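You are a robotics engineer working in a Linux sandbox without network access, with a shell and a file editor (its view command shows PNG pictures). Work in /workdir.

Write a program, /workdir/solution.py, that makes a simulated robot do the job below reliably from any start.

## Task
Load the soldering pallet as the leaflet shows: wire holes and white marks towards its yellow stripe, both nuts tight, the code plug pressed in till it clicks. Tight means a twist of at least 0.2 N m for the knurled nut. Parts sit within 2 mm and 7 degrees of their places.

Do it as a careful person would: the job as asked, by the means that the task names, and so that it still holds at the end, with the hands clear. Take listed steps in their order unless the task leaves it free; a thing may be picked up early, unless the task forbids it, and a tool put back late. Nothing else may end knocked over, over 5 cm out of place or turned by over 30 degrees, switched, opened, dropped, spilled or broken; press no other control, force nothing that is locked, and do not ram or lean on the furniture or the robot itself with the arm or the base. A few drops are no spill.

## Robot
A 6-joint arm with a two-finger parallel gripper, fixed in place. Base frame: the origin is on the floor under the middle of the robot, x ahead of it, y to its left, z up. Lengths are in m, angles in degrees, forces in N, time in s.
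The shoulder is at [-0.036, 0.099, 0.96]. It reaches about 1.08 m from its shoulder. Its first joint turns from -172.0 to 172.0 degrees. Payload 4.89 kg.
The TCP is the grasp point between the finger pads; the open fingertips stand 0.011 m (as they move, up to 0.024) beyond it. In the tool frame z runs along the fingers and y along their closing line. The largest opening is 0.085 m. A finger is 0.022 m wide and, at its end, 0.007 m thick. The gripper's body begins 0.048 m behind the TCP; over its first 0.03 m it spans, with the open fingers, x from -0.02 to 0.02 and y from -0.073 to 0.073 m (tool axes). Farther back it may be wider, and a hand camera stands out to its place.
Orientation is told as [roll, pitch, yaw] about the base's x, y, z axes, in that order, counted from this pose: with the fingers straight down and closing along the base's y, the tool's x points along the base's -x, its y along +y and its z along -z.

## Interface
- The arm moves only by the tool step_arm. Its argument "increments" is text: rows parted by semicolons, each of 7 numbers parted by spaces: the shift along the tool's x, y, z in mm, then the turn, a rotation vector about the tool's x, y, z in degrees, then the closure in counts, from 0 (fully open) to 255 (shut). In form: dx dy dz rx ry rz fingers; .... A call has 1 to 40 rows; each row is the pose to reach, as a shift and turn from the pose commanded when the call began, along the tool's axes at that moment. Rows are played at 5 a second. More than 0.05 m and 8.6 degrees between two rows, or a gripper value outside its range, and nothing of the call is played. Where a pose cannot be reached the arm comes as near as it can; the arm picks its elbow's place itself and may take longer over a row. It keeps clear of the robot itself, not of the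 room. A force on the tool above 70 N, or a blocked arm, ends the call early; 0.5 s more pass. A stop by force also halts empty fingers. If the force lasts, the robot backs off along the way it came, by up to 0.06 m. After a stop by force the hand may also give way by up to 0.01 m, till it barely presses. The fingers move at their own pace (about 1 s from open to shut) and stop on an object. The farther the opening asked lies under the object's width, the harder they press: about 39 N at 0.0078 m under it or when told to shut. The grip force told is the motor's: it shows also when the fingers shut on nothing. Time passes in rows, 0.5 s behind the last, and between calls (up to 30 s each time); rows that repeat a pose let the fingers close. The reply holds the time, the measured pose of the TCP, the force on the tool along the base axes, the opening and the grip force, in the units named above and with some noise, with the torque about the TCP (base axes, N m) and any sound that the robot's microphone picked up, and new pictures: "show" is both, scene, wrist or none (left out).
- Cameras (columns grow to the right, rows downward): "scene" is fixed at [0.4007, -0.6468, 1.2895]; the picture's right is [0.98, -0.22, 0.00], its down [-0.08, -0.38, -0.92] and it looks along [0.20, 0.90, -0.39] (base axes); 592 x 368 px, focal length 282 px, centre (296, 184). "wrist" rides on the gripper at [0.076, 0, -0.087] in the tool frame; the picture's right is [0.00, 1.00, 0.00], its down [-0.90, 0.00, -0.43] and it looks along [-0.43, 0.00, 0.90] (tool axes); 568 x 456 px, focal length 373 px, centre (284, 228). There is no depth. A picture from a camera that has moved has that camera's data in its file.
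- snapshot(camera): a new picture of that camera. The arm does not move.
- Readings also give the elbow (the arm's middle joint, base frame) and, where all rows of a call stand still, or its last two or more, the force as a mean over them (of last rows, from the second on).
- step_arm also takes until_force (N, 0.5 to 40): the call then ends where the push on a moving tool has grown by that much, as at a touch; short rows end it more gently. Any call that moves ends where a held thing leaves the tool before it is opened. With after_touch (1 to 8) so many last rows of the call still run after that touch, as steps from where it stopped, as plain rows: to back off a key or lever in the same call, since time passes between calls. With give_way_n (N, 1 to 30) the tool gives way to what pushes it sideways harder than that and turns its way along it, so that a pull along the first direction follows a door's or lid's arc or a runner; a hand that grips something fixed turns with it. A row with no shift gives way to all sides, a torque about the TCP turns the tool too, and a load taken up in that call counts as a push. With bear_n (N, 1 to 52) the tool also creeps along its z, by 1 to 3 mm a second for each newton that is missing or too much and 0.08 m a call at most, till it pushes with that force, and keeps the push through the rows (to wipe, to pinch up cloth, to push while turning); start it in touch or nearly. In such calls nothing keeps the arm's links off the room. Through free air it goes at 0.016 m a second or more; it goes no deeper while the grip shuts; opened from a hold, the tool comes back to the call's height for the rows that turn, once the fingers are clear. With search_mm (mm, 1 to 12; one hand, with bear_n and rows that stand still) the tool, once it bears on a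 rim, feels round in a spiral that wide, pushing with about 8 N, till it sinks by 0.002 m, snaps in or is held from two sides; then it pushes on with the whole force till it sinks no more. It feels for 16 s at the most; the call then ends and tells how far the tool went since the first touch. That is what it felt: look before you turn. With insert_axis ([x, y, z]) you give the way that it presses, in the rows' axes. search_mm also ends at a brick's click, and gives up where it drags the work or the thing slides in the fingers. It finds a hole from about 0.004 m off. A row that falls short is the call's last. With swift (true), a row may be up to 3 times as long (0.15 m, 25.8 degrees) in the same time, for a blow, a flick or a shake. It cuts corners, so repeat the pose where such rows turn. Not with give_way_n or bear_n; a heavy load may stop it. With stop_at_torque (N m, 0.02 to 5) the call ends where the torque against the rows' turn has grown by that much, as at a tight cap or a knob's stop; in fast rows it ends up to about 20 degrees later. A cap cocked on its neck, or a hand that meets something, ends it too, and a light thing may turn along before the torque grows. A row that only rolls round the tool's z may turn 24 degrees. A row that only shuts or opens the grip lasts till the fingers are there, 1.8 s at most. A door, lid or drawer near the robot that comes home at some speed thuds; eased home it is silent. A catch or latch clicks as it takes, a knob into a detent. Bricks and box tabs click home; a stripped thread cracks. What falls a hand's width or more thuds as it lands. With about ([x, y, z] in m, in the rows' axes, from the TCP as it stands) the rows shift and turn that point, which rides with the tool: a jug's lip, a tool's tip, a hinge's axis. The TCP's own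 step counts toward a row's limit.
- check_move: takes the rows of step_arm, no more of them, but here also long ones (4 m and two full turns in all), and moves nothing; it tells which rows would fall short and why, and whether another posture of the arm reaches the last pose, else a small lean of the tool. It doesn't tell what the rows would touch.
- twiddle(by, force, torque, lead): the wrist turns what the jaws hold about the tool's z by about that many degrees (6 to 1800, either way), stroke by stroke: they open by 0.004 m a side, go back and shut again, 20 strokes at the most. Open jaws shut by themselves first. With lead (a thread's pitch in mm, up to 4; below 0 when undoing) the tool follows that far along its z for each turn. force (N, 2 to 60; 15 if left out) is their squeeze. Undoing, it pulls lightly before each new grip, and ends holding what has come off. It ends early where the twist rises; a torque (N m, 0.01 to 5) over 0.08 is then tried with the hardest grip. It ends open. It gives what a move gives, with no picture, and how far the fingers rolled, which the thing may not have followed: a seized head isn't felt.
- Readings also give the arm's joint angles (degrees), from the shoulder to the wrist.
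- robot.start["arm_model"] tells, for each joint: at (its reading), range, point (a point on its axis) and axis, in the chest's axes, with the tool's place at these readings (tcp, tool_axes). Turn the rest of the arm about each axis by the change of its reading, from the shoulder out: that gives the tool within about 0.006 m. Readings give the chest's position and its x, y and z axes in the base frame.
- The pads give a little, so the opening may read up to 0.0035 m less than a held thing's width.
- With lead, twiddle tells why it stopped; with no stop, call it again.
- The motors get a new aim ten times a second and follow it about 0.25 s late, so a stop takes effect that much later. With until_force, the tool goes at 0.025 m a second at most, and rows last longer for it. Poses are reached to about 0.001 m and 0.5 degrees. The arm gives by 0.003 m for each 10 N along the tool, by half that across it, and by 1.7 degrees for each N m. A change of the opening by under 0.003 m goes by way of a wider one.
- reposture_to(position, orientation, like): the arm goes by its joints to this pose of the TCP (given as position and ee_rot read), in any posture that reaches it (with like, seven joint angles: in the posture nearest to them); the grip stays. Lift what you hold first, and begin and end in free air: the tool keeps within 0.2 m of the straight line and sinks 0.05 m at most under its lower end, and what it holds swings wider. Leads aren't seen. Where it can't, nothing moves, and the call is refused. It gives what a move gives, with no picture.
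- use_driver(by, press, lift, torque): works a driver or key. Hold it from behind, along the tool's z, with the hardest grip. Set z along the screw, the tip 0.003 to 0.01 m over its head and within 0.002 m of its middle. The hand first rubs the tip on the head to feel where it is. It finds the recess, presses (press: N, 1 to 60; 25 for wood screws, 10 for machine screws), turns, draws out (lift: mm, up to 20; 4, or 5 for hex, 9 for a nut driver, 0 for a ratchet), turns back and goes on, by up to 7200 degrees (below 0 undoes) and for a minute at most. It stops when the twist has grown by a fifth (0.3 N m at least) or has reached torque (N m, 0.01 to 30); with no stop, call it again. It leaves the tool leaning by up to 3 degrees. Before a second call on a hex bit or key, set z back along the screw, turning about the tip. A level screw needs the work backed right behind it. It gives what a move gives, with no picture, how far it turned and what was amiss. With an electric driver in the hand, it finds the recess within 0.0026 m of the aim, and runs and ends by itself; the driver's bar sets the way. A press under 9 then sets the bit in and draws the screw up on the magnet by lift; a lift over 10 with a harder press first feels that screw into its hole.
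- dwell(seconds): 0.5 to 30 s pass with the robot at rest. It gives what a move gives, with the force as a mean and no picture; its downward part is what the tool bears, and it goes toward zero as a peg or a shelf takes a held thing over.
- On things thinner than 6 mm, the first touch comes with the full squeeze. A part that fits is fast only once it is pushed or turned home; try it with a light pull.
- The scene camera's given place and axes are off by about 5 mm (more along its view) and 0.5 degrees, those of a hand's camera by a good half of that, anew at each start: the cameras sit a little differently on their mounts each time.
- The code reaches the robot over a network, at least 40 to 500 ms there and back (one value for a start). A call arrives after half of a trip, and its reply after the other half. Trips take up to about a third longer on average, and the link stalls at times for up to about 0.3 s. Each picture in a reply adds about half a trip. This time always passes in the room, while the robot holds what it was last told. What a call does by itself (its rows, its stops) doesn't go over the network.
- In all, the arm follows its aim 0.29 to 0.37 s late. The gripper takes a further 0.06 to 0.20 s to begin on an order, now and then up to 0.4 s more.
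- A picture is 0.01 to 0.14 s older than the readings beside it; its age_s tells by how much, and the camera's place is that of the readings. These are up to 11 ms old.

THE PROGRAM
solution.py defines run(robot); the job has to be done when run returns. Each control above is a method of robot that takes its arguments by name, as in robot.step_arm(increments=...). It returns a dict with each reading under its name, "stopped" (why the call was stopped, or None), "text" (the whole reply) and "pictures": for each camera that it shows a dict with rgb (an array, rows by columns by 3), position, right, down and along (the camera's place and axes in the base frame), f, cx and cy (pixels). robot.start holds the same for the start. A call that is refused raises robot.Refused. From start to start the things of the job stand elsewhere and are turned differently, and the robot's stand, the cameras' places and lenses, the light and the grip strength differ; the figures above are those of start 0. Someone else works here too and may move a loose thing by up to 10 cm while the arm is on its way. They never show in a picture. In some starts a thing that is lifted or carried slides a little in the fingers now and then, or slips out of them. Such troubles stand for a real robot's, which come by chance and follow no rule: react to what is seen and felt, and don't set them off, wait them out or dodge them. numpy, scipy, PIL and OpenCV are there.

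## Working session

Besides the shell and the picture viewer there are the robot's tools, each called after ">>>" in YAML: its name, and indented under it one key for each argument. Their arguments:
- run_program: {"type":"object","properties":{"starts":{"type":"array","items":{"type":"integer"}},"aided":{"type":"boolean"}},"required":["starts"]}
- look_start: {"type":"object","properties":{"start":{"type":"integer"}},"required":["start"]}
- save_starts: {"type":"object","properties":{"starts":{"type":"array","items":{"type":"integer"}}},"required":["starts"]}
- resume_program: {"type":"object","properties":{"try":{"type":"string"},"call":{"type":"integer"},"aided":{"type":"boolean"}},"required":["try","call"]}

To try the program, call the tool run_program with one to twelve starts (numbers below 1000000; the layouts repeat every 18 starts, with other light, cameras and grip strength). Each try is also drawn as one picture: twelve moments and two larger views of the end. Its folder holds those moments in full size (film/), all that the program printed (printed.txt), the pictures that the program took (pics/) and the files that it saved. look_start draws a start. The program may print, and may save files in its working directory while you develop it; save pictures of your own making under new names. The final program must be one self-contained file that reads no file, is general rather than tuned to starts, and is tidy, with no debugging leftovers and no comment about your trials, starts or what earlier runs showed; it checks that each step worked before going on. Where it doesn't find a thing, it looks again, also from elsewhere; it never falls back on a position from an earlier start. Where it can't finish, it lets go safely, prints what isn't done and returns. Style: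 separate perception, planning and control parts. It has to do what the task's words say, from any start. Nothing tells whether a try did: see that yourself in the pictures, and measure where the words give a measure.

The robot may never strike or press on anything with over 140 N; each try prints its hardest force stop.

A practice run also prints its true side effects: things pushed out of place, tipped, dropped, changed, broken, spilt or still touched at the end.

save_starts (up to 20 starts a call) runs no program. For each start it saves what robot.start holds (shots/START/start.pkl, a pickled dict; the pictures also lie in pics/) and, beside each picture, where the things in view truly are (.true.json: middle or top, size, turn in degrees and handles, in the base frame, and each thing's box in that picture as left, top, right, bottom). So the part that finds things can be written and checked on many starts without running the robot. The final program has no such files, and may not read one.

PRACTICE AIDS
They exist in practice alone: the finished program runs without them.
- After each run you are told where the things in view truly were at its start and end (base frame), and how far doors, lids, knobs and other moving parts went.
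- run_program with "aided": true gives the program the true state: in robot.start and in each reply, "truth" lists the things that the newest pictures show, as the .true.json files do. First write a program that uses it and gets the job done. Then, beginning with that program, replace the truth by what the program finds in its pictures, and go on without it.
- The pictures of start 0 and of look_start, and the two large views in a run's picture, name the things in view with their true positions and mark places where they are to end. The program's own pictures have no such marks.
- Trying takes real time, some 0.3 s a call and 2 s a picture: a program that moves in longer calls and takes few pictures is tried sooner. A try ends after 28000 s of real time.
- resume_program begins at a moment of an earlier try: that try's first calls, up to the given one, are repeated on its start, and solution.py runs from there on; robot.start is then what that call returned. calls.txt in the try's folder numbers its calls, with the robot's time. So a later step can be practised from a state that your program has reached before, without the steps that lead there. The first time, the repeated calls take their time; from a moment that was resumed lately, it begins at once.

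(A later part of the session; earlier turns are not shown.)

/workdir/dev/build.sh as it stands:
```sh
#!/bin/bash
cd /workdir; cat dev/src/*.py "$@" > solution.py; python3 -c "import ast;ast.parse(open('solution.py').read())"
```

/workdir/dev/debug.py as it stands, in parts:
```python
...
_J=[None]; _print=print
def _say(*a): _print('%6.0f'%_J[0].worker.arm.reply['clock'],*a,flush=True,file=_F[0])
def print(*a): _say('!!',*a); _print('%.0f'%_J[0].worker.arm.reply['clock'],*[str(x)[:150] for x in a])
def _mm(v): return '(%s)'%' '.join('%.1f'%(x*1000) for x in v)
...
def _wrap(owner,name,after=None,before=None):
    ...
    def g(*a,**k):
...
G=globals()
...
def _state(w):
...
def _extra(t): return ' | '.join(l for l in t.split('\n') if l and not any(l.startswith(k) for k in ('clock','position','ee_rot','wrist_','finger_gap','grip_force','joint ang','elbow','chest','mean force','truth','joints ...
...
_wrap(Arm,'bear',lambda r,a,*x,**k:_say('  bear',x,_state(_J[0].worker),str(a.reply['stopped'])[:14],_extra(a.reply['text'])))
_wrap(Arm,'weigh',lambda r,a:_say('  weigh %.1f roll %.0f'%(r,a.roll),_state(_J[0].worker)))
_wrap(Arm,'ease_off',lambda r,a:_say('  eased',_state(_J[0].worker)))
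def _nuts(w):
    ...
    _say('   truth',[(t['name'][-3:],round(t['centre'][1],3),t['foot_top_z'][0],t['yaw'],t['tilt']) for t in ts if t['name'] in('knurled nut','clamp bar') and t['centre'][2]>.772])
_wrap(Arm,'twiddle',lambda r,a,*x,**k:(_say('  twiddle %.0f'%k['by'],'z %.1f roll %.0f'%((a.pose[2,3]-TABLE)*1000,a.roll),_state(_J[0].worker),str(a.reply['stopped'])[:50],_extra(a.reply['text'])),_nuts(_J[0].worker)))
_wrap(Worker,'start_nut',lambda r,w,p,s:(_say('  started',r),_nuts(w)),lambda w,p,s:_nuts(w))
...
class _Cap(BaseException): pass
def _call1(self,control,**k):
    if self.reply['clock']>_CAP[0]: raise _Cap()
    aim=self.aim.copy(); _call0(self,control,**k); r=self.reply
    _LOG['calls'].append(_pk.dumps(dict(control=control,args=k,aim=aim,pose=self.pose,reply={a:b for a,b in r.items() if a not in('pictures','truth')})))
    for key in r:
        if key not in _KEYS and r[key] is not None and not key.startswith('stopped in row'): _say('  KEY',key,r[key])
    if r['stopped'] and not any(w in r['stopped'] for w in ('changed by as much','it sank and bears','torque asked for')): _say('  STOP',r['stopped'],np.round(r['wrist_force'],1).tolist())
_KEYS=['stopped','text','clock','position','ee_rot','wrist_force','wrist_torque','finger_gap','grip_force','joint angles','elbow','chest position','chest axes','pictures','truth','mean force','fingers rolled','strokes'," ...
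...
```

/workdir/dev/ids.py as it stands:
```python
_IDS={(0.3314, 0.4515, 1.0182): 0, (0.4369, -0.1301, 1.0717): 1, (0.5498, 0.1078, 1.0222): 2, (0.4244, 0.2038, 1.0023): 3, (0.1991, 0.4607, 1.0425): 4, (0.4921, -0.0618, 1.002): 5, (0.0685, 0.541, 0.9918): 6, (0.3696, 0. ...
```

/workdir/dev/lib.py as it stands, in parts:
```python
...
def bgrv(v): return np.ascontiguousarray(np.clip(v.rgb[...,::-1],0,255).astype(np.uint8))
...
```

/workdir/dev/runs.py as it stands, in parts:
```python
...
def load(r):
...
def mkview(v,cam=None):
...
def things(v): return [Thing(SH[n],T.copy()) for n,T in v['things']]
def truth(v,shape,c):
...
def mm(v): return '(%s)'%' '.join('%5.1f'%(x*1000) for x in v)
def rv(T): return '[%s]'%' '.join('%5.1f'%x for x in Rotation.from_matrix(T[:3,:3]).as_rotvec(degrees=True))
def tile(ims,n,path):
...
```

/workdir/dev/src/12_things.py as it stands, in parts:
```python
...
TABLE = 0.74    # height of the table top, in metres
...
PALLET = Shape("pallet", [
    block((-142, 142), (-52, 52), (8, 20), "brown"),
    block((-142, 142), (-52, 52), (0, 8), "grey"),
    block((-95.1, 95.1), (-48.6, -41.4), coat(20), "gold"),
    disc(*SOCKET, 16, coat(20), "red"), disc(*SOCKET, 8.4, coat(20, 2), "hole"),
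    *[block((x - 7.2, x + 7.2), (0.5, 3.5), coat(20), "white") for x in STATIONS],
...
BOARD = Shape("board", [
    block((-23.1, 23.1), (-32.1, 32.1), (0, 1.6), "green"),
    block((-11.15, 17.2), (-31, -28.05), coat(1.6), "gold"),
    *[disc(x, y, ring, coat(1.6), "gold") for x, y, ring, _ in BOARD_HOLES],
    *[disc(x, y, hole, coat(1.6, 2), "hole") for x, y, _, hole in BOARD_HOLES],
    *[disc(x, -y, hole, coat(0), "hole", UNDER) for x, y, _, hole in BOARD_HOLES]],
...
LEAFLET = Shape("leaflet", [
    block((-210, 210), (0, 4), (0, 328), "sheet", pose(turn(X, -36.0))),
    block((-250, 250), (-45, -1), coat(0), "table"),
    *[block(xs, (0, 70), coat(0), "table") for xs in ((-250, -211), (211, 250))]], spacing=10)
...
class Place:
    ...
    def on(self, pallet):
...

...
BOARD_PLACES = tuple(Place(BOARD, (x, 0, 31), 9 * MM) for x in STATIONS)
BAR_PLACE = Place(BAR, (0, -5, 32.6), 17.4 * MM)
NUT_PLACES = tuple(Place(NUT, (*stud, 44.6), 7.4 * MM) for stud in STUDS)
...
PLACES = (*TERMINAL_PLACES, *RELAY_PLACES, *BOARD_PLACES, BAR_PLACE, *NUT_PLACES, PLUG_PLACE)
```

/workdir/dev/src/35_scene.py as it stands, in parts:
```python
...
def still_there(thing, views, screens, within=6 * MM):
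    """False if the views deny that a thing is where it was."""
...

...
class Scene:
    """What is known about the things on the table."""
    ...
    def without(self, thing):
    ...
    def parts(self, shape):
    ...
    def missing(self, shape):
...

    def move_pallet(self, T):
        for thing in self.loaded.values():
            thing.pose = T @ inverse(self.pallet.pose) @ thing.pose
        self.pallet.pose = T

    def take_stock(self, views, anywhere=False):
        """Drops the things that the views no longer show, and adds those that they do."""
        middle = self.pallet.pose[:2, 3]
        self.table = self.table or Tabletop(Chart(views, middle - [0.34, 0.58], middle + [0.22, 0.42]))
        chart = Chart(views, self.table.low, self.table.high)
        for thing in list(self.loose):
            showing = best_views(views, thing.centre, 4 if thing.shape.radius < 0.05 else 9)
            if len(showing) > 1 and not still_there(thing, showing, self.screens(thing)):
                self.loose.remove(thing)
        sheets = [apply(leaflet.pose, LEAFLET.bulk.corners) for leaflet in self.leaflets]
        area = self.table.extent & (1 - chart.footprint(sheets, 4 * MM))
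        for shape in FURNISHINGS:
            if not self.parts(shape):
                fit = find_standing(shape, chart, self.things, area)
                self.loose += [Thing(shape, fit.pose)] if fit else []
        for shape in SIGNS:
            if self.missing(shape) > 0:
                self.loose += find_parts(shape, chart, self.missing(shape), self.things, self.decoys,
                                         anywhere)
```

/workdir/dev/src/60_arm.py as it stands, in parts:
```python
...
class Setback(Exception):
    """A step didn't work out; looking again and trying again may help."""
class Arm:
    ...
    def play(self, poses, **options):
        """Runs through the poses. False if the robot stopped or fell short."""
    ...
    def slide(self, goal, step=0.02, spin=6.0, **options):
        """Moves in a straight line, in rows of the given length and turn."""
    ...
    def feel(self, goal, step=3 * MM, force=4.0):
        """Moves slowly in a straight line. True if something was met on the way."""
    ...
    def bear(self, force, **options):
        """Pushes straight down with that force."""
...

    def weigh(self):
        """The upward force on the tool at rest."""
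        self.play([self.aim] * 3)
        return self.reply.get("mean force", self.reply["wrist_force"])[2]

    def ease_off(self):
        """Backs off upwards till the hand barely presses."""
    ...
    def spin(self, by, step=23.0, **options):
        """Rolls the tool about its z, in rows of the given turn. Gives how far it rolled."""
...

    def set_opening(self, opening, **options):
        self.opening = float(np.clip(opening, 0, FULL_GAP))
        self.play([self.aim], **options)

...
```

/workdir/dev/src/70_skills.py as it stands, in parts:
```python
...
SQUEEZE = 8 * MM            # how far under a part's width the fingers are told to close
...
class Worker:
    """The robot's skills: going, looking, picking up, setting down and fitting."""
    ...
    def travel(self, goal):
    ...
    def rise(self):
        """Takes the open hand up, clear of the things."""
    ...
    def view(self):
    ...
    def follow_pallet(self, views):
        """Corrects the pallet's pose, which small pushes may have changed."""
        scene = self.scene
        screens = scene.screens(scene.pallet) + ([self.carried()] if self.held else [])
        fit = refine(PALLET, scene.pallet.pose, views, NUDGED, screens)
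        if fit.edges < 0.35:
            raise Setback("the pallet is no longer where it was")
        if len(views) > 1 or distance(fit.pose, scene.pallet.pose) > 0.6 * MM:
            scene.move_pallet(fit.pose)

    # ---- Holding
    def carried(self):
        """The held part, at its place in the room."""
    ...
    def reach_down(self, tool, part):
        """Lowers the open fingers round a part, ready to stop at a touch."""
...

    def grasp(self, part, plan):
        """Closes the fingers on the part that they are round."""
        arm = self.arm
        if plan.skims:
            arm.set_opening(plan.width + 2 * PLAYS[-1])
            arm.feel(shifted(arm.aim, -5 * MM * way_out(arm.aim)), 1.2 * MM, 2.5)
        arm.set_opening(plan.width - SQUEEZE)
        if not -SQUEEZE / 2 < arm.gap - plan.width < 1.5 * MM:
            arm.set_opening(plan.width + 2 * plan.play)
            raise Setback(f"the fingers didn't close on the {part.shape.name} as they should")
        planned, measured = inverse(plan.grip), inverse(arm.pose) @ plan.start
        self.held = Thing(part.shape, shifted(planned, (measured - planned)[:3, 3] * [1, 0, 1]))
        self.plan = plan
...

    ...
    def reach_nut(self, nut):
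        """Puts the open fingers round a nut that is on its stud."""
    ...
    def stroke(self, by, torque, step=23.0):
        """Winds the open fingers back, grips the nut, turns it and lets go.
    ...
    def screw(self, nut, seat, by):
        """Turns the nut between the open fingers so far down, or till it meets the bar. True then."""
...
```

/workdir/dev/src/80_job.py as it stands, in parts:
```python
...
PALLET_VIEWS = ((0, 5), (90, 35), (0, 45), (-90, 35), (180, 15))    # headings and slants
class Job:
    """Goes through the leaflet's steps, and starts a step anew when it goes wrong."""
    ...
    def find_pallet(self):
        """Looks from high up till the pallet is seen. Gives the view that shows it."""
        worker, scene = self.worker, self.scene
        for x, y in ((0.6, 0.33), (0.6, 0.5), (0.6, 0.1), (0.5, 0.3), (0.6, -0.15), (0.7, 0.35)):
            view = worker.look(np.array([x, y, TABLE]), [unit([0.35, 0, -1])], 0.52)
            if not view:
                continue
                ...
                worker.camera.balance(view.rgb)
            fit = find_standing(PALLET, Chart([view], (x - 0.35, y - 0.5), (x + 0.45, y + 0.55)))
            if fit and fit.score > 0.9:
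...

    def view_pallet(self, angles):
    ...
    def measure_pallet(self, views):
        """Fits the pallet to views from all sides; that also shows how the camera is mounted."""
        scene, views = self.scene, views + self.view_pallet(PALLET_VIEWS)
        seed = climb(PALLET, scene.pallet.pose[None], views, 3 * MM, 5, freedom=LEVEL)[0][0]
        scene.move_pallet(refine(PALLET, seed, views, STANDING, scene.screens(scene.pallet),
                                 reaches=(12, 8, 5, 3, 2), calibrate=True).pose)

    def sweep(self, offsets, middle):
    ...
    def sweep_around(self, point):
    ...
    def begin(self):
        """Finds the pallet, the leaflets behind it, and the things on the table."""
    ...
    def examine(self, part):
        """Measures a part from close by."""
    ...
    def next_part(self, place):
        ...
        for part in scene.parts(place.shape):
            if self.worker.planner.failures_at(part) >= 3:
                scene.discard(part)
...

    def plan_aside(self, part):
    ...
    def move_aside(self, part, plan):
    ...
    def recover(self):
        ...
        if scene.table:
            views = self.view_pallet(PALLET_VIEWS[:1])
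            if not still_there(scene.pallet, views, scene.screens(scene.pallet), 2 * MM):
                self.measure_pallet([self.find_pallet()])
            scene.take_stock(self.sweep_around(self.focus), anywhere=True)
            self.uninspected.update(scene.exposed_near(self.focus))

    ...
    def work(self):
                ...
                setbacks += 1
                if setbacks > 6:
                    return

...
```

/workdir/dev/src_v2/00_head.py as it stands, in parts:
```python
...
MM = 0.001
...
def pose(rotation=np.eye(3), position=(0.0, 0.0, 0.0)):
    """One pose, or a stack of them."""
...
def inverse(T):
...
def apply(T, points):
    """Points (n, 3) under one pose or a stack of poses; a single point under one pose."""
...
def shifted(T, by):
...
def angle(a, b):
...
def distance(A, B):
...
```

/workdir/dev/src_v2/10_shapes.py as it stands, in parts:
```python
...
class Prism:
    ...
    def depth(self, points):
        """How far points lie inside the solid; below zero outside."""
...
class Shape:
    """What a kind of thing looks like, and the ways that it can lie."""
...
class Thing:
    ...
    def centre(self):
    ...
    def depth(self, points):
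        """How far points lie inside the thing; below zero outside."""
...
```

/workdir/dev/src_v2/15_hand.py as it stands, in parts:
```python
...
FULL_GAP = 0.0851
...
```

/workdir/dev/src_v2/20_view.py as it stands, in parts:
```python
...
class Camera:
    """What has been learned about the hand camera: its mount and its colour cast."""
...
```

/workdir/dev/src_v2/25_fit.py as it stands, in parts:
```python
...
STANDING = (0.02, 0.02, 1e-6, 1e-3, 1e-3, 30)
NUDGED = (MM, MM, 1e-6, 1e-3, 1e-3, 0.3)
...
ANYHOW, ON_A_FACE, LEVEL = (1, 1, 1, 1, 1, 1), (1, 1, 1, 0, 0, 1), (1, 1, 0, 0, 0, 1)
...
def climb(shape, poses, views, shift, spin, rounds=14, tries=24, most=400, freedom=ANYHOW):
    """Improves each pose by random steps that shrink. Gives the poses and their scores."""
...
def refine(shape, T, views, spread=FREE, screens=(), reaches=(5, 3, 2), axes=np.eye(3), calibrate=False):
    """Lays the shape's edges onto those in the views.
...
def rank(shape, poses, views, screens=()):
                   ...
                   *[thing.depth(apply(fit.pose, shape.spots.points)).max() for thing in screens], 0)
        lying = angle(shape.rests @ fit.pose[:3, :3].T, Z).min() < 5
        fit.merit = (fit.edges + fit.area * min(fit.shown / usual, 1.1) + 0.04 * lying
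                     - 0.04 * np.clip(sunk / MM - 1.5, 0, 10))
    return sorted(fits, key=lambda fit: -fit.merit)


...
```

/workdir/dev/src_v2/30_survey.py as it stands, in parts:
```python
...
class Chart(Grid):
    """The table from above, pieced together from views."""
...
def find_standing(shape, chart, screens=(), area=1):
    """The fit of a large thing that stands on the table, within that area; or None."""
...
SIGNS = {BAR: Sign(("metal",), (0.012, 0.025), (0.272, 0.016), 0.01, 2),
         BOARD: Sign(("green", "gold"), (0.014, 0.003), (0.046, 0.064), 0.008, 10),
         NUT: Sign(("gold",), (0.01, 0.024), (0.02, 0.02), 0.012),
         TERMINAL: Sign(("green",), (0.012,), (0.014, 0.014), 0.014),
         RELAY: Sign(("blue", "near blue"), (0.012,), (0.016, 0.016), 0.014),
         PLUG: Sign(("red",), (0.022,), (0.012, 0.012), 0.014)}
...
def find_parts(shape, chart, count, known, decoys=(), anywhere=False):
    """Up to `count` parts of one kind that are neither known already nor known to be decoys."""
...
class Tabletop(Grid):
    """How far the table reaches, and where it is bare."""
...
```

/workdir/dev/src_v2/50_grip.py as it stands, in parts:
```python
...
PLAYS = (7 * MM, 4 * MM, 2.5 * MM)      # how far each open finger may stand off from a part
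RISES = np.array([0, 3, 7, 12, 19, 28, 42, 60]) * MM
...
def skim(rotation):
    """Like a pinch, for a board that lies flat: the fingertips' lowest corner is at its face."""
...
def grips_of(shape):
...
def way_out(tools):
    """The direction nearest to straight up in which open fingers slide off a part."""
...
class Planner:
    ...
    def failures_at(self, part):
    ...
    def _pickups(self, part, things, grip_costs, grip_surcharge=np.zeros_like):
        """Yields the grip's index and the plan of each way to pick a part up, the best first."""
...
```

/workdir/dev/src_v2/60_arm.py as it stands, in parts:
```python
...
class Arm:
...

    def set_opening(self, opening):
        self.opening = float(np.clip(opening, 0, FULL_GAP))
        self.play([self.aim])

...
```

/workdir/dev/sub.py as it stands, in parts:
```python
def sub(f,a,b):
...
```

```bash
cd /workdir/dev; export OMP_NUM_THREADS=1 OPENBLAS_NUM_THREADS=1; cat > t_refind.py <<'EOF'
from runs import *
import sys
def scene_at(V,n,drop=None):
    sc=Scene(); ts=things(V[n])
    sc.pallet=[t for t in ts if t.shape is PALLET][0]; sc.leaflets=[t for t in ts if t.shape is LEAFLET]
    for t in ts:
        if t.shape in (PALLET,LEAFLET): continue
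        pl=[p for p in PLACES if p.shape is t.shape and p not in sc.loaded and np.linalg.norm((p.on(sc.pallet)-t.pose)[:2,3])<.0005]
        if pl: sc.loaded[pl[0]]=t
        else: sc.loose.append(t); t.merit=1.5
    cam=Camera(V[n]['mount'].copy(),V[n]['gains'],V[n]['light']); m=sc.pallet.pose[:2,3]
    sc.table=Tabletop(Chart([mkview(V[i],cam) for i in range(1,9)],m-[0.34,0.58],m+[0.22,0.42]))
    return sc,cam
CASES=[('013_start6',101,104),('013_start6',112,115),('013_start6',161,170),('013_start6',171,180),('013_start15',116,119),('013_start15',120,129),('013_start15',149,158),('013_start4',103,106),('013_start12',1,23),('013_start15',1,23)]
if __name__=='__main__':
  for k in map(int,sys.argv[1:]):
    r,a,b=CASES[k]; V=load(r); out=[]
    for anyw in (False,True):
        sc,cam=scene_at(V,b); vs=[mkview(V[i],cam) for i in range(a,b+1)]; old=list(sc.loose); t0=time.process_time()
        sc.take_stock(vs,anywhere=anyw)
        o=[]
        for t in sc.loose:
            if t not in old:
                ts=[x for x in (truth(V[i],t.shape,t.centre) for i in range(a,b+1)) if x] if t.shape in SIGNS else []
                o.append('%s %.2f at %s err %.0f'%(t.shape.name,t.merit,mm(t.centre-sc.pallet.pose[:3,3]),min([np.linalg.norm(t.centre-x['centre'])*1000 for x in ts],default=-1)))
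        out.append('%s: %s miss %s %.0fs'%(anyw,o,[s.name for s in SIGNS if sc.missing(s)],time.process_time()-t0))
    print(k,r,a,b,'\n   '+'\n   '.join(out))
EOF
nproc; seq 0 9 | xargs -P 4 -n 1 python3 t_refind.py; python3 - <<'EOF'
from runs import *
V=load('013_start6'); tile([bgrv(mkview(V[i])) for i in (101,103,104,106)],2,'/workdir/view/a.png')
print([ (t['name'],t['centre'],t['tilt']) for t in V[106]['truth'] if 'nut' in t['name'] or 'pallet' in t['name']])
EOF
```

```text
1
1 013_start6 112 115 
   False: [] miss ['knurled nut'] 3s
   True: ['knurled nut 0.95 at ( 86.9 -361.9  27.3) err 249'] miss [] 2s
2 013_start6 161 170 
   False: ['knurled nut 1.43 at (-60.3  10.5  12.4) err 2'] miss [] 5s
   True: ['knurled nut 1.53 at (104.2 -362.7   6.7) err 408'] miss [] 2s
0 013_start6 101 104 
   False: ['knurled nut 1.44 at (-60.5  10.7  13.2) err 1'] miss [] 4s
   True: ['knurled nut 1.92 at (-41.6 -77.3  11.4) err 90'] miss [] 2s
3 013_start6 171 180 
   False: ['knurled nut 1.22 at (-60.4  10.0  13.4) err 1'] miss [] 3s
   True: ['knurled nut 1.42 at (100.1 -368.8   8.5) err 412'] miss [] 3s
4 013_start15 116 119 
   False: ['board 1.66 at (-127.1 235.1   8.5) err 1'] miss [] 1s
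   True: ['board 1.66 at (-127.1 235.1   8.5) err 1'] miss [] 2s
5 013_start15 120 129 
   False: ['board 1.35 at (-127.0 234.8   8.6) err 0'] miss [] 3s
   True: ['board 1.35 at (-127.0 234.8   8.6) err 0'] miss [] 2s
7 013_start4 103 106 
   False: ['knurled nut 1.53 at (-111.5 -102.4   6.5) err 1'] miss [] 4s
   True: ['knurled nut 1.53 at (-111.5 -102.4   6.5) err 1'] miss [] 1s
6 013_start15 149 158 
   False: ['board 1.32 at (-127.1 235.1   8.7) err 0'] miss [] 4s
   True: ['board 1.32 at (-127.1 235.1   8.7) err 0'] miss [] 3s
8 013_start12 1 23 
   False: [] miss ['knurled nut'] 3s
   True: ['knurled nut 1.43 at (-175.4 -326.5  21.7) err 1'] miss [] 3s
9 013_start15 1 23 
   False: [] miss ['knurled nut'] 4s
   True: ['knurled nut 1.35 at (108.7 -371.6   8.5) err 317'] miss [] 3s
[('knurled nut', [0.691, 0.319, 0.746], 0), ('knurled nut', [0.514, 0.445, 0.754], 102), ('soldering pallet', [0.575, 0.435, 0.766], 0)]
```

View /workdir/view/a.png

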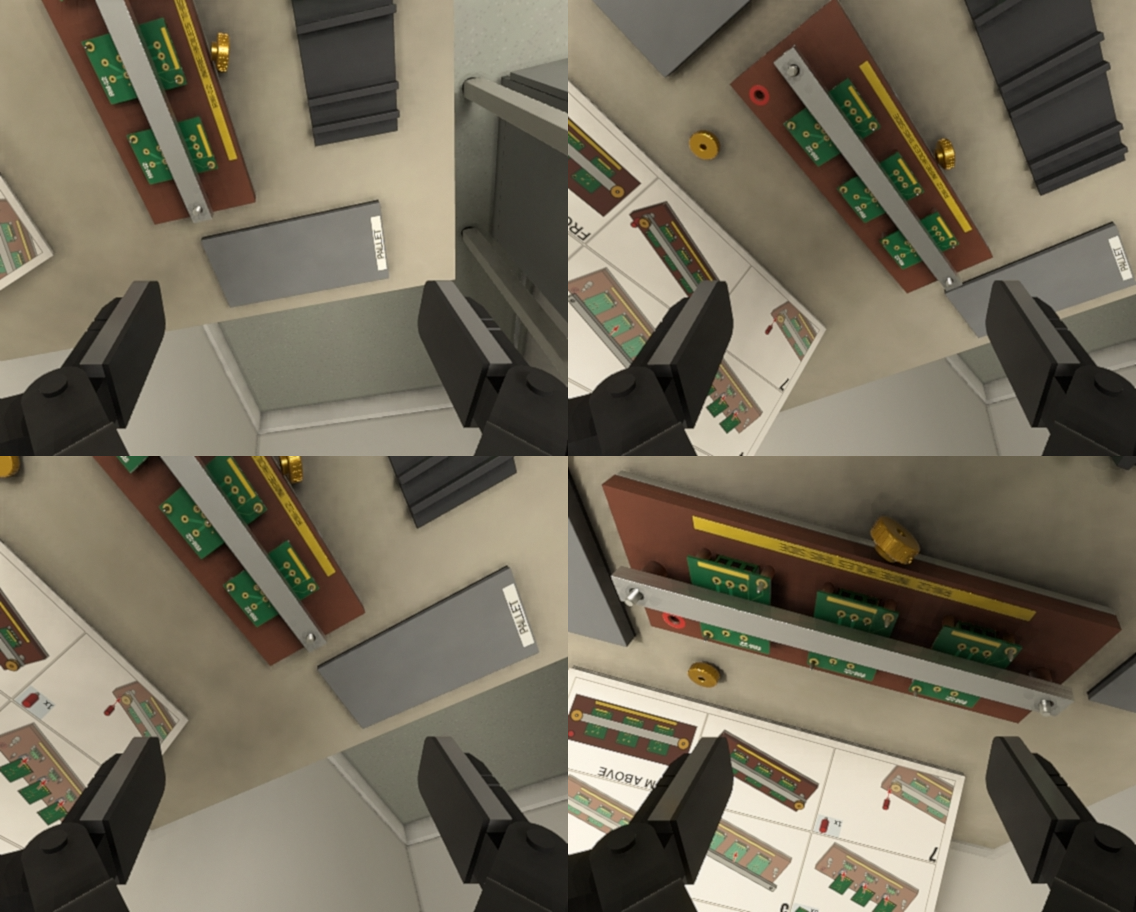

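```bash
cd /workdir/dev; export OMP_NUM_THREADS=1 OPENBLAS_NUM_THREADS=1; grep -h "pallet e" ../runs/013_*/log.txt | awk '{print $3}' | sort | uniq -c | tr '\n' ' '; cat > tmp.py <<'EOF'
from sub import sub
sub('25_fit.py','''        lying = angle(shape.rests @ fit.pose[:3, :3].T, Z).min() < 5
        fit.merit = (fit.edges + fit.area * min(fit.shown / usual, 1.1) + 0.04 * lying
''','''        heart = apply(fit.pose, shape.middle) + np.outer([0, 3 * MM], Z)
        buried = any(thing.depth(heart).max() > 2 * MM for thing in screens)
        lying = angle(shape.rests @ fit.pose[:3, :3].T, Z).min() < 5
        fit.merit = (fit.edges + fit.area * min(fit.shown / usual, 1.1) + 0.04 * lying - buried
''')
sub('35_scene.py','''        for shape in SIGNS:
            if self.missing(shape) > 0:
                self.loose += find_parts(shape, chart, self.missing(shape), self.things, self.decoys,
                                         anywhere)
''','''        for wherever, shape in product(sorted({False, anywhere}), SIGNS):
            if self.missing(shape) > 0:
                self.loose += find_parts(shape, chart, self.missing(shape), self.things, self.decoys,
                                         wherever)
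''')
sub('35_scene.py','''        """Drops the things that the views no longer show, and adds those that they do."""''','''        """Drops the things that the views no longer show, and adds those that they do.

        With `anywhere`, parts that are still missing are also sought on things of their colour."""''')
sub('80_job.py','''            if self.worker.planner.failures_at(part) >= 3:''','''            if self.worker.planner.failures_at(part) >= 3 and part.merit < 1.35:''')
sub('80_job.py','''            views = self.view_pallet(PALLET_VIEWS[:1])
            if not still_there(scene.pallet, views, scene.screens(scene.pallet), 2 * MM):
                self.measure_pallet([self.find_pallet()])
            scene.take_stock(self.sweep_around(self.focus), anywhere=True)
''','''            if scene.follow_pallet(self.view_pallet(PALLET_VIEWS[:2])) < 0.6:
                self.measure_pallet([self.find_pallet()])
            scene.take_stock(self.sweep_around(self.focus))
''')
sub('80_job.py','if setbacks > 6:','if setbacks > 8:')
sub('70_skills.py','''        """Corrects the pallet's pose, which small pushes may have changed."""
        scene = self.scene
        screens = scene.screens(scene.pallet) + ([self.carried()] if self.held else [])
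        fit = refine(PALLET, scene.pallet.pose, views, NUDGED, screens)
        if fit.edges < 0.35:
            raise Setback("the pallet is no longer where it was")
        if len(views) > 1 or distance(fit.pose, scene.pallet.pose) > 0.6 * MM:
            scene.move_pallet(fit.pose)
''','''        if self.scene.follow_pallet(views, [self.carried()] if self.held else []) < 0.35:
            raise Setback("the pallet is no longer where it was")
''')
sub('35_scene.py','''    def take_stock(self''','''    def follow_pallet(self, views, held=()):
        """Corrects the pallet's pose, which pushes may have changed. Gives how well it fits."""
        T, screens = self.pallet.pose, [*self.screens(self.pallet), *held]
        fit = refine(PALLET, T, views, NUDGED, screens)
        shoved = refine(PALLET, T, views, STANDING, screens, reaches=(14, 9, 5, 3, 2))
        if shoved.edges > max(fit.edges + 0.1, 0.55):
            fit = shoved
        if fit.edges > 0.35 and (len(views) > 1 or distance(fit.pose, T) > 0.6 * MM):
            self.move_pallet(fit.pose)
        return fit.edges

    def take_stock(self''')
EOF
python3 tmp.py; sed -i 's/for anyw in (False,True)/for anyw in (True,)/' t_refind.py; python3 t_refind.py 0 1 2 3 4 5 6 7 8 9; python3 - <<'EOF'
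from t_refind import *
for r,ns in (('013_start4',(191,192,193,194,195,196)),('013_start1',(151,152,153,154,155,156)),('013_start12',(153,154,155,156,157,158))):
    V=load(r)
    for n,(x,y) in zip(ns,((0.6, 0.33), (0.6, 0.5), (0.6, 0.1), (0.5, 0.3), (0.6, -0.15), (0.7, 0.35))):
        sc,cam=scene_at(V,n); v=mkview(V[n],cam)
        f=find_standing(PALLET,Chart([v],(x - 0.35, y - 0.5), (x + 0.45, y + 0.55)))
        if f:
            sc.move_pallet(f.pose); g=refine(PALLET,f.pose,[v],STANDING,list(sc.loaded.values()))
            print(r,n,'%.2f %.2f'%(f.edges,f.area),mm(f.pose[:3,3]-things(V[n])[0].pose[:3,3]),rv(f.pose),'with screens %.2f %.2f'%(g.edges,g.area),len(sc.loaded))
        else: print(r,n,None)
EOF
```

```text
      1 e0.25       2 e0.26       1 e0.50       2 e0.54       1 e0.55       1 e0.56       1 e0.57       1 e0.59 0 013_start6 101 104 
   True: ['knurled nut 1.44 at (-60.5  10.7  13.2) err 1'] miss [] 4s
1 013_start6 112 115 
   True: ['knurled nut 0.95 at ( 86.9 -361.9  27.3) err 249'] miss [] 6s
2 013_start6 161 170 
   True: ['knurled nut 1.42 at (-60.3  10.5  12.4) err 2'] miss [] 5s
3 013_start6 171 180 
   True: ['knurled nut 1.22 at (-60.4  10.0  13.4) err 1'] miss [] 4s
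4 013_start15 116 119 
   True: ['board 1.66 at (-127.1 235.1   8.5) err 1'] miss [] 2s
5 013_start15 120 129 
   True: ['board 1.35 at (-127.0 234.8   8.6) err 0'] miss [] 4s
6 013_start15 149 158 
   True: ['board 1.32 at (-127.1 235.1   8.7) err 0'] miss [] 5s
7 013_start4 103 106 
   True: ['knurled nut 1.53 at (-111.5 -102.4   6.5) err 1'] miss [] 6s
8 013_start12 1 23 
   True: ['knurled nut 1.43 at (-175.4 -326.5  21.7) err 1'] miss [] 7s
9 013_start15 1 23 
   True: ['knurled nut 1.08 at ( 63.3 -363.9  19.2) err 285'] miss [] 7s
013_start4 191 0.65 -0.05 ( -2.6  -0.1   0.0) [ -0.0  -0.0 -93.3] with screens 0.79 0.53 12
013_start4 192 None
013_start4 193 None
013_start4 194 None
013_start4 195 None
013_start4 196 0.74 -0.01 ( -2.9  -0.3   0.0) [ -0.0  -0.0 -93.3] with screens 0.98 0.71 12
013_start1 151 None
013_start1 152 None
013_start1 153 None
013_start1 154 None
013_start1 155 None
013_start1 156 0.71 -0.02 ( -2.9   0.2   0.0) [  0.0  -0.0 -92.6] with screens 0.82 0.58 12
013_start12 153 0.68 0.00 ( -4.0   0.3   0.0) [  0.0   0.0 -91.7] with screens 0.83 0.64 12
013_start12 154 0.67 0.01 ( -3.5   0.6   0.0) [ -0.0  -0.0 -91.7] with screens 0.81 0.63 12
013_start12 155 0.71 0.03 ( -4.3   0.3   0.0) [  0.0  -0.0 -91.6] with screens 0.82 0.64 12
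013_start12 156 0.71 -0.06 ( -3.7   0.2   0.0) [ -0.0   0.0 -91.7] with screens 0.81 0.52 12
013_start12 157 None
013_start12 158 0.74 0.06 ( -3.6  -0.4   0.0) [  0.0   0.0 -91.6] with screens 0.99 0.77 12
```

```bash
cd /workdir/dev; sed -n 1,96p src/10_shapes.py
```

```text
# ---- Solids --------------------------------------------------------------------------

@dataclass
class Prism:
    """A convex solid: an outline (counter-clockwise) drawn out along the z of its frame."""
    outline: np.ndarray
    low: float
    high: float
    paint: str
    frame: np.ndarray

    @property
    def flat(self):
        """Whether this is only a painted patch."""
        return self.high - self.low < 0.2 * MM

    def ring(self, z):
        return apply(self.frame, np.c_[self.outline, np.full(len(self.outline), z)])

    def faces(self):
        """Corners and outward normal of the top, the bottom and the sides."""
        top, bottom, up = self.ring(self.high), self.ring(self.low), self.frame[:3, 2]
        faces = [(top, up), (bottom[::-1], -up)]
        for i in range(len(top)):
            faces.append((np.array([bottom[i - 1], bottom[i], top[i], top[i - 1]]),
                          unit(np.cross(top[i] - top[i - 1], up))))
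        return faces

    @cached_property
    def planes(self):
        normals = np.array([normal for _, normal in self.faces()])
        return normals, np.array([corners[0] @ normal for corners, normal in self.faces()])

    @cached_property
    def corners(self):
        return np.vstack([self.ring(self.low), self.ring(self.high)])

    @cached_property
    def sphere(self):
        centre = self.corners.mean(axis=0)
        return centre, np.linalg.norm(self.corners - centre, axis=1).max()

    def depth(self, points):
        """How far points lie inside the solid; below zero outside."""
        normals, offsets = self.planes
        return (offsets - points @ normals.T).min(axis=-1)

    def blocks(self, points, eye):
        """Whether the solid stands between each point and the eye."""
        normals, offsets = self.planes
        room, rate = offsets - 0.15 * MM - points @ normals.T, (eye - points) @ normals.T
        share = room / np.where(np.abs(rate) < 1e-12, 1e-12, rate)
        enter = np.where(rate < 0, share, 0.0).max(axis=-1)
        return enter < np.where(rate > 0, share, 1.0).min(axis=-1)


def block(xs, ys, zs, paint, frame=pose()):
    """A box, from its extents in millimetres."""
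    outline = np.array([(xs[0], ys[0]), (xs[1], ys[0]), (xs[1], ys[1]), (xs[0], ys[1])])
    return Prism(outline * MM, zs[0] * MM, zs[1] * MM, paint, frame)


def disc(x, y, diameter, zs, paint, frame=pose()):
    """A cylinder, from its measures in millimetres."""
    around = np.linspace(0, 2 * np.pi, 24 if diameter > 10 else 12, endpoint=False)
    outline = np.c_[np.cos(around), np.sin(around)] * diameter / 2 + (x, y)
    return Prism(outline * MM, zs[0] * MM, zs[1] * MM, paint, frame)


def coat(z, layer=1):
    """The extent of a patch of paint on a face at that height."""
    return z - 0.02, z + 0.05 * layer


FRONT = pose(turn(X, 90.0))     # for patches on a -y face: x, then z, then -y
UNDER = pose(turn(X, 180.0))    # for patches on an underside: x, then -y, then -z


@dataclass
class Spots:
    """Small pieces of a surface."""
    points: np.ndarray
    normals: np.ndarray
    areas: np.ndarray
    paints: np.ndarray


@dataclass
class Edges:
    """Points on edges, with the normals of the two faces that meet there."""
    points: np.ndarray
    tangents: np.ndarray
    normals: np.ndarray
    paints: np.ndarray
```

```bash
cd /workdir/dev; export OMP_NUM_THREADS=1 OPENBLAS_NUM_THREADS=1; cat > tmp.py <<'EOF'
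from sub import sub
sub('35_scene.py','''    def move_pallet(self, T):''','''    def pallet_shape(self):
        """The shape of the pallet together with the parts that are in it."""
        added = [replace(solid, frame=inverse(self.pallet.pose) @ part.pose @ solid.frame)
                 for part in self.loaded.values() for solid in part.shape.solids]
        return Shape(PALLET.name, PALLET.prisms + added, spacing=5)

    def move_pallet(self, T):''')
sub('80_job.py','''        worker, scene = self.worker, self.scene
        for x, y in''','''        worker, scene, shape = self.worker, self.scene, self.scene.pallet_shape()
        for x, y in''')
sub('80_job.py','find_standing(PALLET, Chart','find_standing(shape, Chart')
sub('80_job.py','''        seed = climb(PALLET, scene.pallet.pose[None], views, 3 * MM, 5, freedom=LEVEL)[0][0]
        scene.move_pallet(refine(PALLET, seed, views, STANDING, scene.screens(scene.pallet),
                                 reaches=(12, 8, 5, 3, 2), calibrate=True).pose)
''','''        seeds = climb(scene.pallet_shape(), scene.pallet.pose[None], views, 3 * MM, 5, freedom=LEVEL)[0]
        scene.move_pallet(refine(PALLET, seeds[0], views, STANDING, scene.screens(scene.pallet),
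                                 reaches=(12, 8, 5, 3, 2), calibrate=not scene.table).pose)
''')
EOF
python3 tmp.py; python3 - <<'EOF'
from t_refind import *
for r,ns in (('013_start4',(191,192,193,194,195,196)),('013_start1',(151,152,153,154,155,156)),('013_start12',(153,154,155,156,157,158))):
    V=load(r)
    for n,(x,y) in zip(ns,((0.6, 0.33), (0.6, 0.5), (0.6, 0.1), (0.5, 0.3), (0.6, -0.15), (0.7, 0.35))):
        sc,cam=scene_at(V,n); v=mkview(V[n],cam); t0=time.process_time()
        f=find_standing(sc.pallet_shape(),Chart([v],(x - 0.35, y - 0.5), (x + 0.45, y + 0.55)))
        if f: print(r,n,'%.2f %.2f'%(f.edges,f.area),mm(f.pose[:3,3]-things(V[n])[0].pose[:3,3]),rv(f.pose),'%.1fs'%(time.process_time()-t0))
        else: print(r,n,None)
# follow with shoves
V=load('013_start4'); rng=np.random.default_rng(0)
for n in (190,150,137,128,100,60,30):
  o=[]
  for d in (0,2,4,7,12,30,72):
    sc,cam=scene_at(V,n); v=mkview(V[n],cam); sc.follow_pallet([v,v]); T=sc.pallet.pose.copy()
    a=rng.uniform(0,6.28) if d<30 else np.pi/2; sc.move_pallet(shifted(T,d*MM*np.array([np.cos(a),np.sin(a),0])))
    e=sc.follow_pallet([v]); o.append('%d: e%.2f err %.1f'%(d,e,distance(sc.pallet.pose,T)*1000))
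  print(n,V[n]['held'] and V[n]['held'][0],' | '.join(o))
EOF
```

```text
013_start4 191 0.74 0.51 ( -2.5  -0.1   0.0) [ -0.0  -0.0 -93.3] 2.0s
013_start4 192 0.72 0.53 ( -2.9  -0.0   0.0) [ -0.0   0.0 -93.3] 2.0s
013_start4 193 0.73 0.47 ( -3.1  -0.4   0.0) [ -0.0   0.0 -93.2] 1.9s
013_start4 194 0.77 0.47 ( -2.7  -0.2   0.0) [ -0.0   0.0 -93.1] 2.0s
013_start4 195 None
013_start4 196 0.82 0.71 ( -2.4  -0.4   0.0) [ -0.0  -0.0 -93.3] 1.9s
013_start1 151 0.81 0.54 ( -2.5   0.0   0.0) [ -0.0   0.0 -92.5] 1.9s
013_start1 152 0.83 0.55 ( -2.8  -0.2   0.0) [ -0.0   0.0 -92.6] 1.8s
013_start1 153 0.77 0.50 ( -2.9  -0.1   0.0) [ -0.0   0.0 -92.5] 2.2s
013_start1 154 0.82 0.38 ( -2.7  -0.2   0.0) [ -0.0   0.0 -92.6] 2.1s
013_start1 155 None
013_start1 156 0.80 0.57 ( -2.8   0.3   0.0) [ -0.0   0.0 -92.6] 1.9s
013_start12 153 0.75 0.65 ( -3.9   0.3   0.0) [ -0.0   0.0 -91.7] 1.9s
013_start12 154 0.76 0.63 ( -3.4   0.6   0.0) [ -0.0   0.0 -91.7] 2.0s
013_start12 155 0.78 0.64 ( -4.2   0.6   0.0) [ -0.0  -0.0 -91.6] 2.0s
013_start12 156 0.80 0.55 ( -3.5   0.3   0.0) [ -0.0   0.0 -91.7] 2.0s
013_start12 157 None
013_start12 158 0.90 0.76 ( -3.5  -0.2   0.0) [ -0.0   0.0 -91.6] 1.8s
190 None 0: e0.96 err 0.0 | 2: e0.90 err 0.1 | 4: e0.85 err 0.0 | 7: e0.27 err 7.0 | 12: e0.56 err 11.9 | 30: e0.60 err 29.9 | 72: e0.26 err 72.0
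150 None 0: e0.97 err 0.0 | 2: e0.91 err 0.1 | 4: e0.83 err 0.1 | 7: e0.19 err 7.0 | 12: e0.18 err 12.0 | 30: e0.44 err 30.0 | 72: e0.20 err 72.0
137 None 0: e0.80 err 0.0 | 2: e0.74 err 0.1 | 4: e0.73 err 0.0 | 7: e0.33 err 7.0 | 12: e0.56 err 11.8 | 30: e0.38 err 30.0 | 72: e0.38 err 72.0
128 None 0: e0.94 err 0.0 | 2: e0.99 err 0.1 | 4: e0.82 err 0.1 | 7: e0.80 err 0.0 | 12: e0.19 err 12.0 | 30: e0.39 err 30.0 | 72: e0.20 err 72.0
100 None 0: e0.81 err 0.0 | 2: e0.79 err 0.1 | 4: e0.80 err 0.1 | 7: e0.77 err 0.0 | 12: e0.76 err 0.0 | 30: e0.56 err 30.0 | 72: e0.52 err 72.0
60 None 0: e0.95 err 0.0 | 2: e0.95 err 0.0 | 4: e0.95 err 0.0 | 7: e0.96 err 0.0 | 12: e0.96 err 0.0 | 30: e0.45 err 30.0 | 72: e0.64 err 72.0
30 None 0: e0.00 err 0.0 | 2: e0.00 err 2.0 | 4: e0.00 err 4.0 | 7: e0.00 err 7.0 | 12: e0.00 err 12.0 | 30: e0.00 err 30.0 | 72: e0.00 err 72.0
```

```bash
cd /workdir/dev; cat > tmp.py <<'EOF'
from sub import sub
sub('80_job.py','''        seeds = climb(scene.pallet_shape(), scene.pallet.pose[None], views, 3 * MM, 5, freedom=LEVEL)[0]
        scene.move_pallet(refine(PALLET, seeds[0], views, STANDING, scene.screens(scene.pallet),
                                 reaches=(12, 8, 5, 3, 2), calibrate=not scene.table).pose)
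''','''        seeds = climb(PALLET, scene.pallet.pose[None], views, 3 * MM, 5, freedom=LEVEL)[0]
        scene.move_pallet(refine(PALLET, seeds[0], views, STANDING, reaches=(12, 8, 5, 3, 2),
                                 calibrate=True).pose)
''')
sub('80_job.py','''            if scene.follow_pallet(self.view_pallet(PALLET_VIEWS[:2])) < 0.6:
                self.measure_pallet([self.find_pallet()])
''','''            self.worker.follow_pallet([self.find_pallet()] + self.view_pallet(PALLET_VIEWS[1:2]))
''')
sub('80_job.py','''        for x, y in ((0.6, 0.33), (0.6, 0.5), (0.6, 0.1), (0.5, 0.3), (0.6, -0.15), (0.7, 0.35)):
''','''        targets = [(0.6, 0.33), (0.6, 0.5), (0.6, 0.1), (0.5, 0.3), (0.6, -0.15), (0.7, 0.35)]
        for x, y in ([scene.pallet.pose[:2, 3]] if scene.pallet else []) + targets:
''')
sub('35_scene.py','''    def follow_pallet(self, views, held=()):''','''    def follow_pallet(self, views, held):''')
sub('35_scene.py','''Gives how well it fits."""''','''False if it isn't there."""''')
sub('35_scene.py','''[*self.screens(self.pallet), *held]''','''self.screens(self.pallet) + held''')
sub('35_scene.py','''        if fit.edges > 0.35 and (len(views) > 1 or distance(fit.pose, T) > 0.6 * MM):
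            self.move_pallet(fit.pose)
        return fit.edges
''','''        there = fit.edges > 0.35
        if there and (len(views) > 1 or distance(fit.pose, T) > 0.6 * MM):
            self.move_pallet(fit.pose)
        return there
''')
sub('70_skills.py','''        if self.scene.follow_pallet(views, [self.carried()] if self.held else []) < 0.35:''','''        if not self.scene.follow_pallet(views, [self.carried()] if self.held else []):''')
# skim: bear on the surface while the fingers close
sub('70_skills.py','''        if plan.skims:
            arm.set_opening(plan.width + 2 * PLAYS[-1])
            arm.feel(shifted(arm.aim, -5 * MM * way_out(arm.aim)), 1.2 * MM, 2.5)
        arm.set_opening(plan.width - SQUEEZE)
''','''        if plan.skims:
            self.skim(plan.width)
        else:
            arm.set_opening(plan.width - SQUEEZE)
''')
sub('70_skills.py','''    def grasp(self, part, plan):''','''    def skim(self, width):
        """Closes the fingers along the surface that a flat part lies on."""
        arm = self.arm
        arm.set_opening(width + 2 * PLAYS[-1])
        arm.feel(shifted(arm.aim, -5 * MM * way_out(arm.aim)), 1.2 * MM, 2.5)
        arm.bear(4)
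        arm.opening = width - SQUEEZE
        arm.bear(4)
        arm.ease_off()

    def grasp(self, part, plan):''')
sub('./debug.py','''_wrap(Arm,'twiddle',lambda r,a,*x,**k:(_say('  twiddle %.0f'%k['by'],'z %.1f roll %.0f'%((a.pose[2,3]-TABLE)*1000,a.roll),_state(_J[0].worker),str(a.reply['stopped'])[:50],_extra(a.reply['text'])),_nuts(_J[0].worker)))''',
'''_wrap(Arm,'spin',lambda r,a,*x,**k:k and _say('  spin',['%.0f'%v for v in x],k['stop_at_torque'],'rolled %.0f z %.1f roll %.0f'%(r,(a.pose[2,3]-TABLE)*1000,a.roll),_state(_J[0].worker),'T %.2f grip %.0f'%(a.reply['wrist_torque'][2],a.reply['grip_force']),str(a.reply['stopped'])[:34]))
_wrap(Worker,'screw',lambda r,w,*a:_nuts(w))
_wrap(Worker,'tighten',lambda r,w,*a:_nuts(w))''')
sub('./debug.py',"""_wrap(Arm,'weigh',lambda r,a:_say('  weigh %.1f roll %.0f'%(r,a.roll),_state(_J[0].worker)))\n""","")
sub('./debug.py',"'it sank and bears','torque asked for'","'it sank and bears','the torque grew'")
sub('60_arm.py','''    def weigh(self):
        """The upward force on the tool at rest."""
        self.play([self.aim] * 3)
        return self.reply.get("mean force", self.reply["wrist_force"])[2]

''','')
sub('60_arm.py','''    def set_opening(self, opening, **options):
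        self.opening = float(np.clip(opening, 0, FULL_GAP))
        self.play([self.aim], **options)''','''    def set_opening(self, opening):
        self.opening = float(np.clip(opening, 0, FULL_GAP))
        self.play([self.aim])''')
EOF
python3 tmp.py; grep -n "weigh" src/*.py; grep -h "grip " ../runs/01[0-3]*/log.txt ../runs/00*/printed.txt 2>/dev/null | head -0; for d in ../runs/*; do f=$d/log.txt; [ -f $f ] || f=$d/printed.txt; g=$(grep -o -E "lifted gap [0-9.]+ grip [0-9]+" $f 2>/dev/null | awk '{if($5>m)m=$5} END{print m}'); [ -n "$g" ] && echo -n "$(basename $d):$g "; done
```

```text
src/25_fit.py:37:            weights = np.maximum(eyes @ planes, 0) / np.maximum(local[..., 2], 0.05)
src/25_fit.py:38:            score += np.sum(weights * view.evidence(paint, view.pixels(local)), axis=1)
src/25_fit.py:39:            shown += weights.sum(axis=1)
src/25_fit.py:59:        weights = np.maximum(facing, 0) * spots.areas
src/25_fit.py:64:            totals[0] += weights[mine] @ view.evidence(paint, pixels[None])[0]
src/25_fit.py:65:        totals[1:] += weights[seen].sum(), weights.sum()
src/25_fit.py:95:    weights: np.ndarray
src/25_fit.py:177:        trust = np.concatenate([m.weights for m in found])
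src/25_fit.py:180:            weights = trust / (1 + (errors / scale) ** 2) ** 2
src/25_fit.py:182:            step = np.linalg.solve(slopes.T @ (weights[:, None] * slopes) + np.eye(12),
src/25_fit.py:183:                                   slopes.T @ (weights * errors) - moved)
src/25_fit.py:191:        support = np.average((np.abs(errors) < 1) & (trust > 0.06), weights=counts[kind] ** -0.5)
src/30_survey.py:37:        total, weight = 0.0, np.float32(0.05)
src/30_survey.py:42:            weight += clear
src/30_survey.py:43:        return total / weight
src/50_grip.py:113:    weighed = shape.corners - shape.bulk.sphere[0]
src/50_grip.py:121:            return ups, -(ups @ weighed.T).min(axis=1)
src/50_grip.py:261:        best_roll, weight = (WOUND_BACK, 3.0) if part.shape is NUT else (0.0, 0.2)
src/50_grip.py:268:            costs += weight * ((self.mover.kinematics.solve(tools)[0][:, 5] - best_roll) / 180) ** 2
011_start4:18 012_start1:23 012_start15:26 012_start17:45 013_start0:39 013_start1:21 013_start12:19 013_start14:23 013_start15:27 013_start17:45 013_start4:17 013_start6:21 013_start9:36 
```

```bash
cd /workdir/dev; cat > exp2.py <<'EOF'
# ---- dev only: nut and skim experiments
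_PROOF[0]=False; _V={'n':0}
def _setup(robot):
    k=_IDS.get(tuple(robot.start['position'])); _V['k']=k; _CAP[0]=1080
    G['STAGES']=(BOARD_PLACES,(BAR_PLACE,),NUT_PLACES)
    if k in (5,11,13): Job.work=_skims; _CAP[0]=950
_t0=Worker.tighten
def _tighten(self,nut,seat):
    _V['n']+=1; a=self.arm
    if _V['n']>2:
        r=_t0(self,nut,seat); self.reach_nut(nut); _say('BREAKAWAY')
        for thr in (.1,.15,.2,.25,.3):
            a.set_opening(0); a.spin(-30,2,stop_at_torque=thr); st=a.reply['stopped']; a.set_opening(.034); _nuts(self)
            if not st: break
        self.rise(); raise _Cap()
    self.reach_nut(nut); before=nut.pose[2,3]
    self.screw(nut,seat,1300); _say('LADDER')
    for thr in (.16,.2,.24,.28,.33,.4):
        got=[self.stroke(40,thr,step)[1] for step in ((2,8,23) if thr>.17 else (2,))]; _nuts(self)
        if not any(got): break
    self.rise(); return before-nut.pose[2,3]
Worker.tighten=_tighten
def _skims(j):
    j.begin(); w=j.worker; sc=j.scene; a=w.arm
    part=sc.parts(BOARD)[0]; j.examine(part)
    G['slots_for']=lambda up,things:(np.zeros((0,4,4)),np.zeros(0))
    part=j.move_aside(part,j.plan_aside(part)); j.examine(part); g=grips_of(BOARD)
    tilts=angle(g.tools[:,:3,2],-Z)
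    for tilt,width,mode in [(0,46,'b4'),(7.5,46,'b4'),(0,46,'plain'),(7.5,46,'plain'),(15,46,'b4'),(0,46,'b8'),(0,64,'b4'),(7.5,64,'b4'),(0,46,'down'),(7.5,46,'down'),(15,46,'plain'),(7.5,46,'b8'),(0,46,'b2'),(7.5,46,'b2')]+[(0,46,'b4'),(7.5,46,'b4')]*3:
        costs=np.where(g.skims&(abs(tilts-tilt)<1)&(abs(g.widths*1000-width)<1),0,np.inf)
        plan=next((p for _,p in w.planner._pickups(part,sc.without(part),costs)),None)
        if not plan: _say('NOPLAN',tilt,width); continue
        try:
            tool=plan.start@plan.grip; a.opening=plan.width+2*plan.play; w.travel(shifted(tool,RISES[-1]*way_out(tool)))
            f=refine(BOARD,part.pose,[w.view()],STANDING,sc.screens(part),reaches=(20,12,8,5,3,2)); 
            if f.edges<.6: j.examine(part); _say('lost'); continue
            part.pose=f.pose; tool=f.pose@plan.grip; w.reach_down(tool,part)
            a.set_opening(plan.width+5*MM); a.feel(shifted(a.aim,-5*MM*Z),1.2*MM,2.5); z0=a.pose[2,3]
            if mode[0]=='b':
                F=int(mode[1:]); a.bear(F); z1=a.pose[2,3]; a.opening=plan.width-SQUEEZE; a.bear(F)
            else:
                if mode=='down': a.slide(shifted(a.aim,-1.2*MM*Z))
                z1=a.pose[2,3]; a.set_opening(plan.width-SQUEEZE)
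            z2=a.pose[2,3]; Fz=a.reply['wrist_force'][2]; gap=a.gap; a.ease_off(); ok=abs(a.gap-plan.width)<.003; s=''
            if ok:
                low=a.aim.copy(); a.slide(shifted(low,.03*Z),.006); a.slide(shifted(a.aim,.04*X),.04); a.slide(shifted(a.aim,-.04*X),.04); w.view()
                t=min([t for t in a.reply['truth'] if t['name']=='relay board'],key=lambda t:np.linalg.norm(t['centre']-a.pose[:3,3]),default={})
                s='up gap %.1f board z %s tilt %s rel %.1f'%(a.gap*1000,t.get('centre',[0]*3)[2],t.get('tilt'),(t.get('centre',[0]*3)[2]-part.centre[2]-(a.pose[2,3]-tool[2,3]))*1000)
                a.slide(shifted(low,5*MM*Z),.01); a.feel(shifted(low,-2*MM*Z),1.2*MM,2.5)
            _say('SKIM',tilt,width,mode,'OK' if ok else 'FAIL','z',_mm(np.array([z0,z1,z2])-tool[2,3]),'F %.1f gap %.1f grip %.0f'%(Fz,gap*1000,a.reply['grip_force']),s)
            if not ok: a.slide(shifted(a.aim,4*MM*Z))
            a.set_opening(plan.width+10*MM); w.rise()
        except Setback as e: _say('SB',e); w.rise(); j.examine(part)
EOF
./build.sh dev/debug.py dev/ids.py dev/exp2.py
```

```text
(no output)
```

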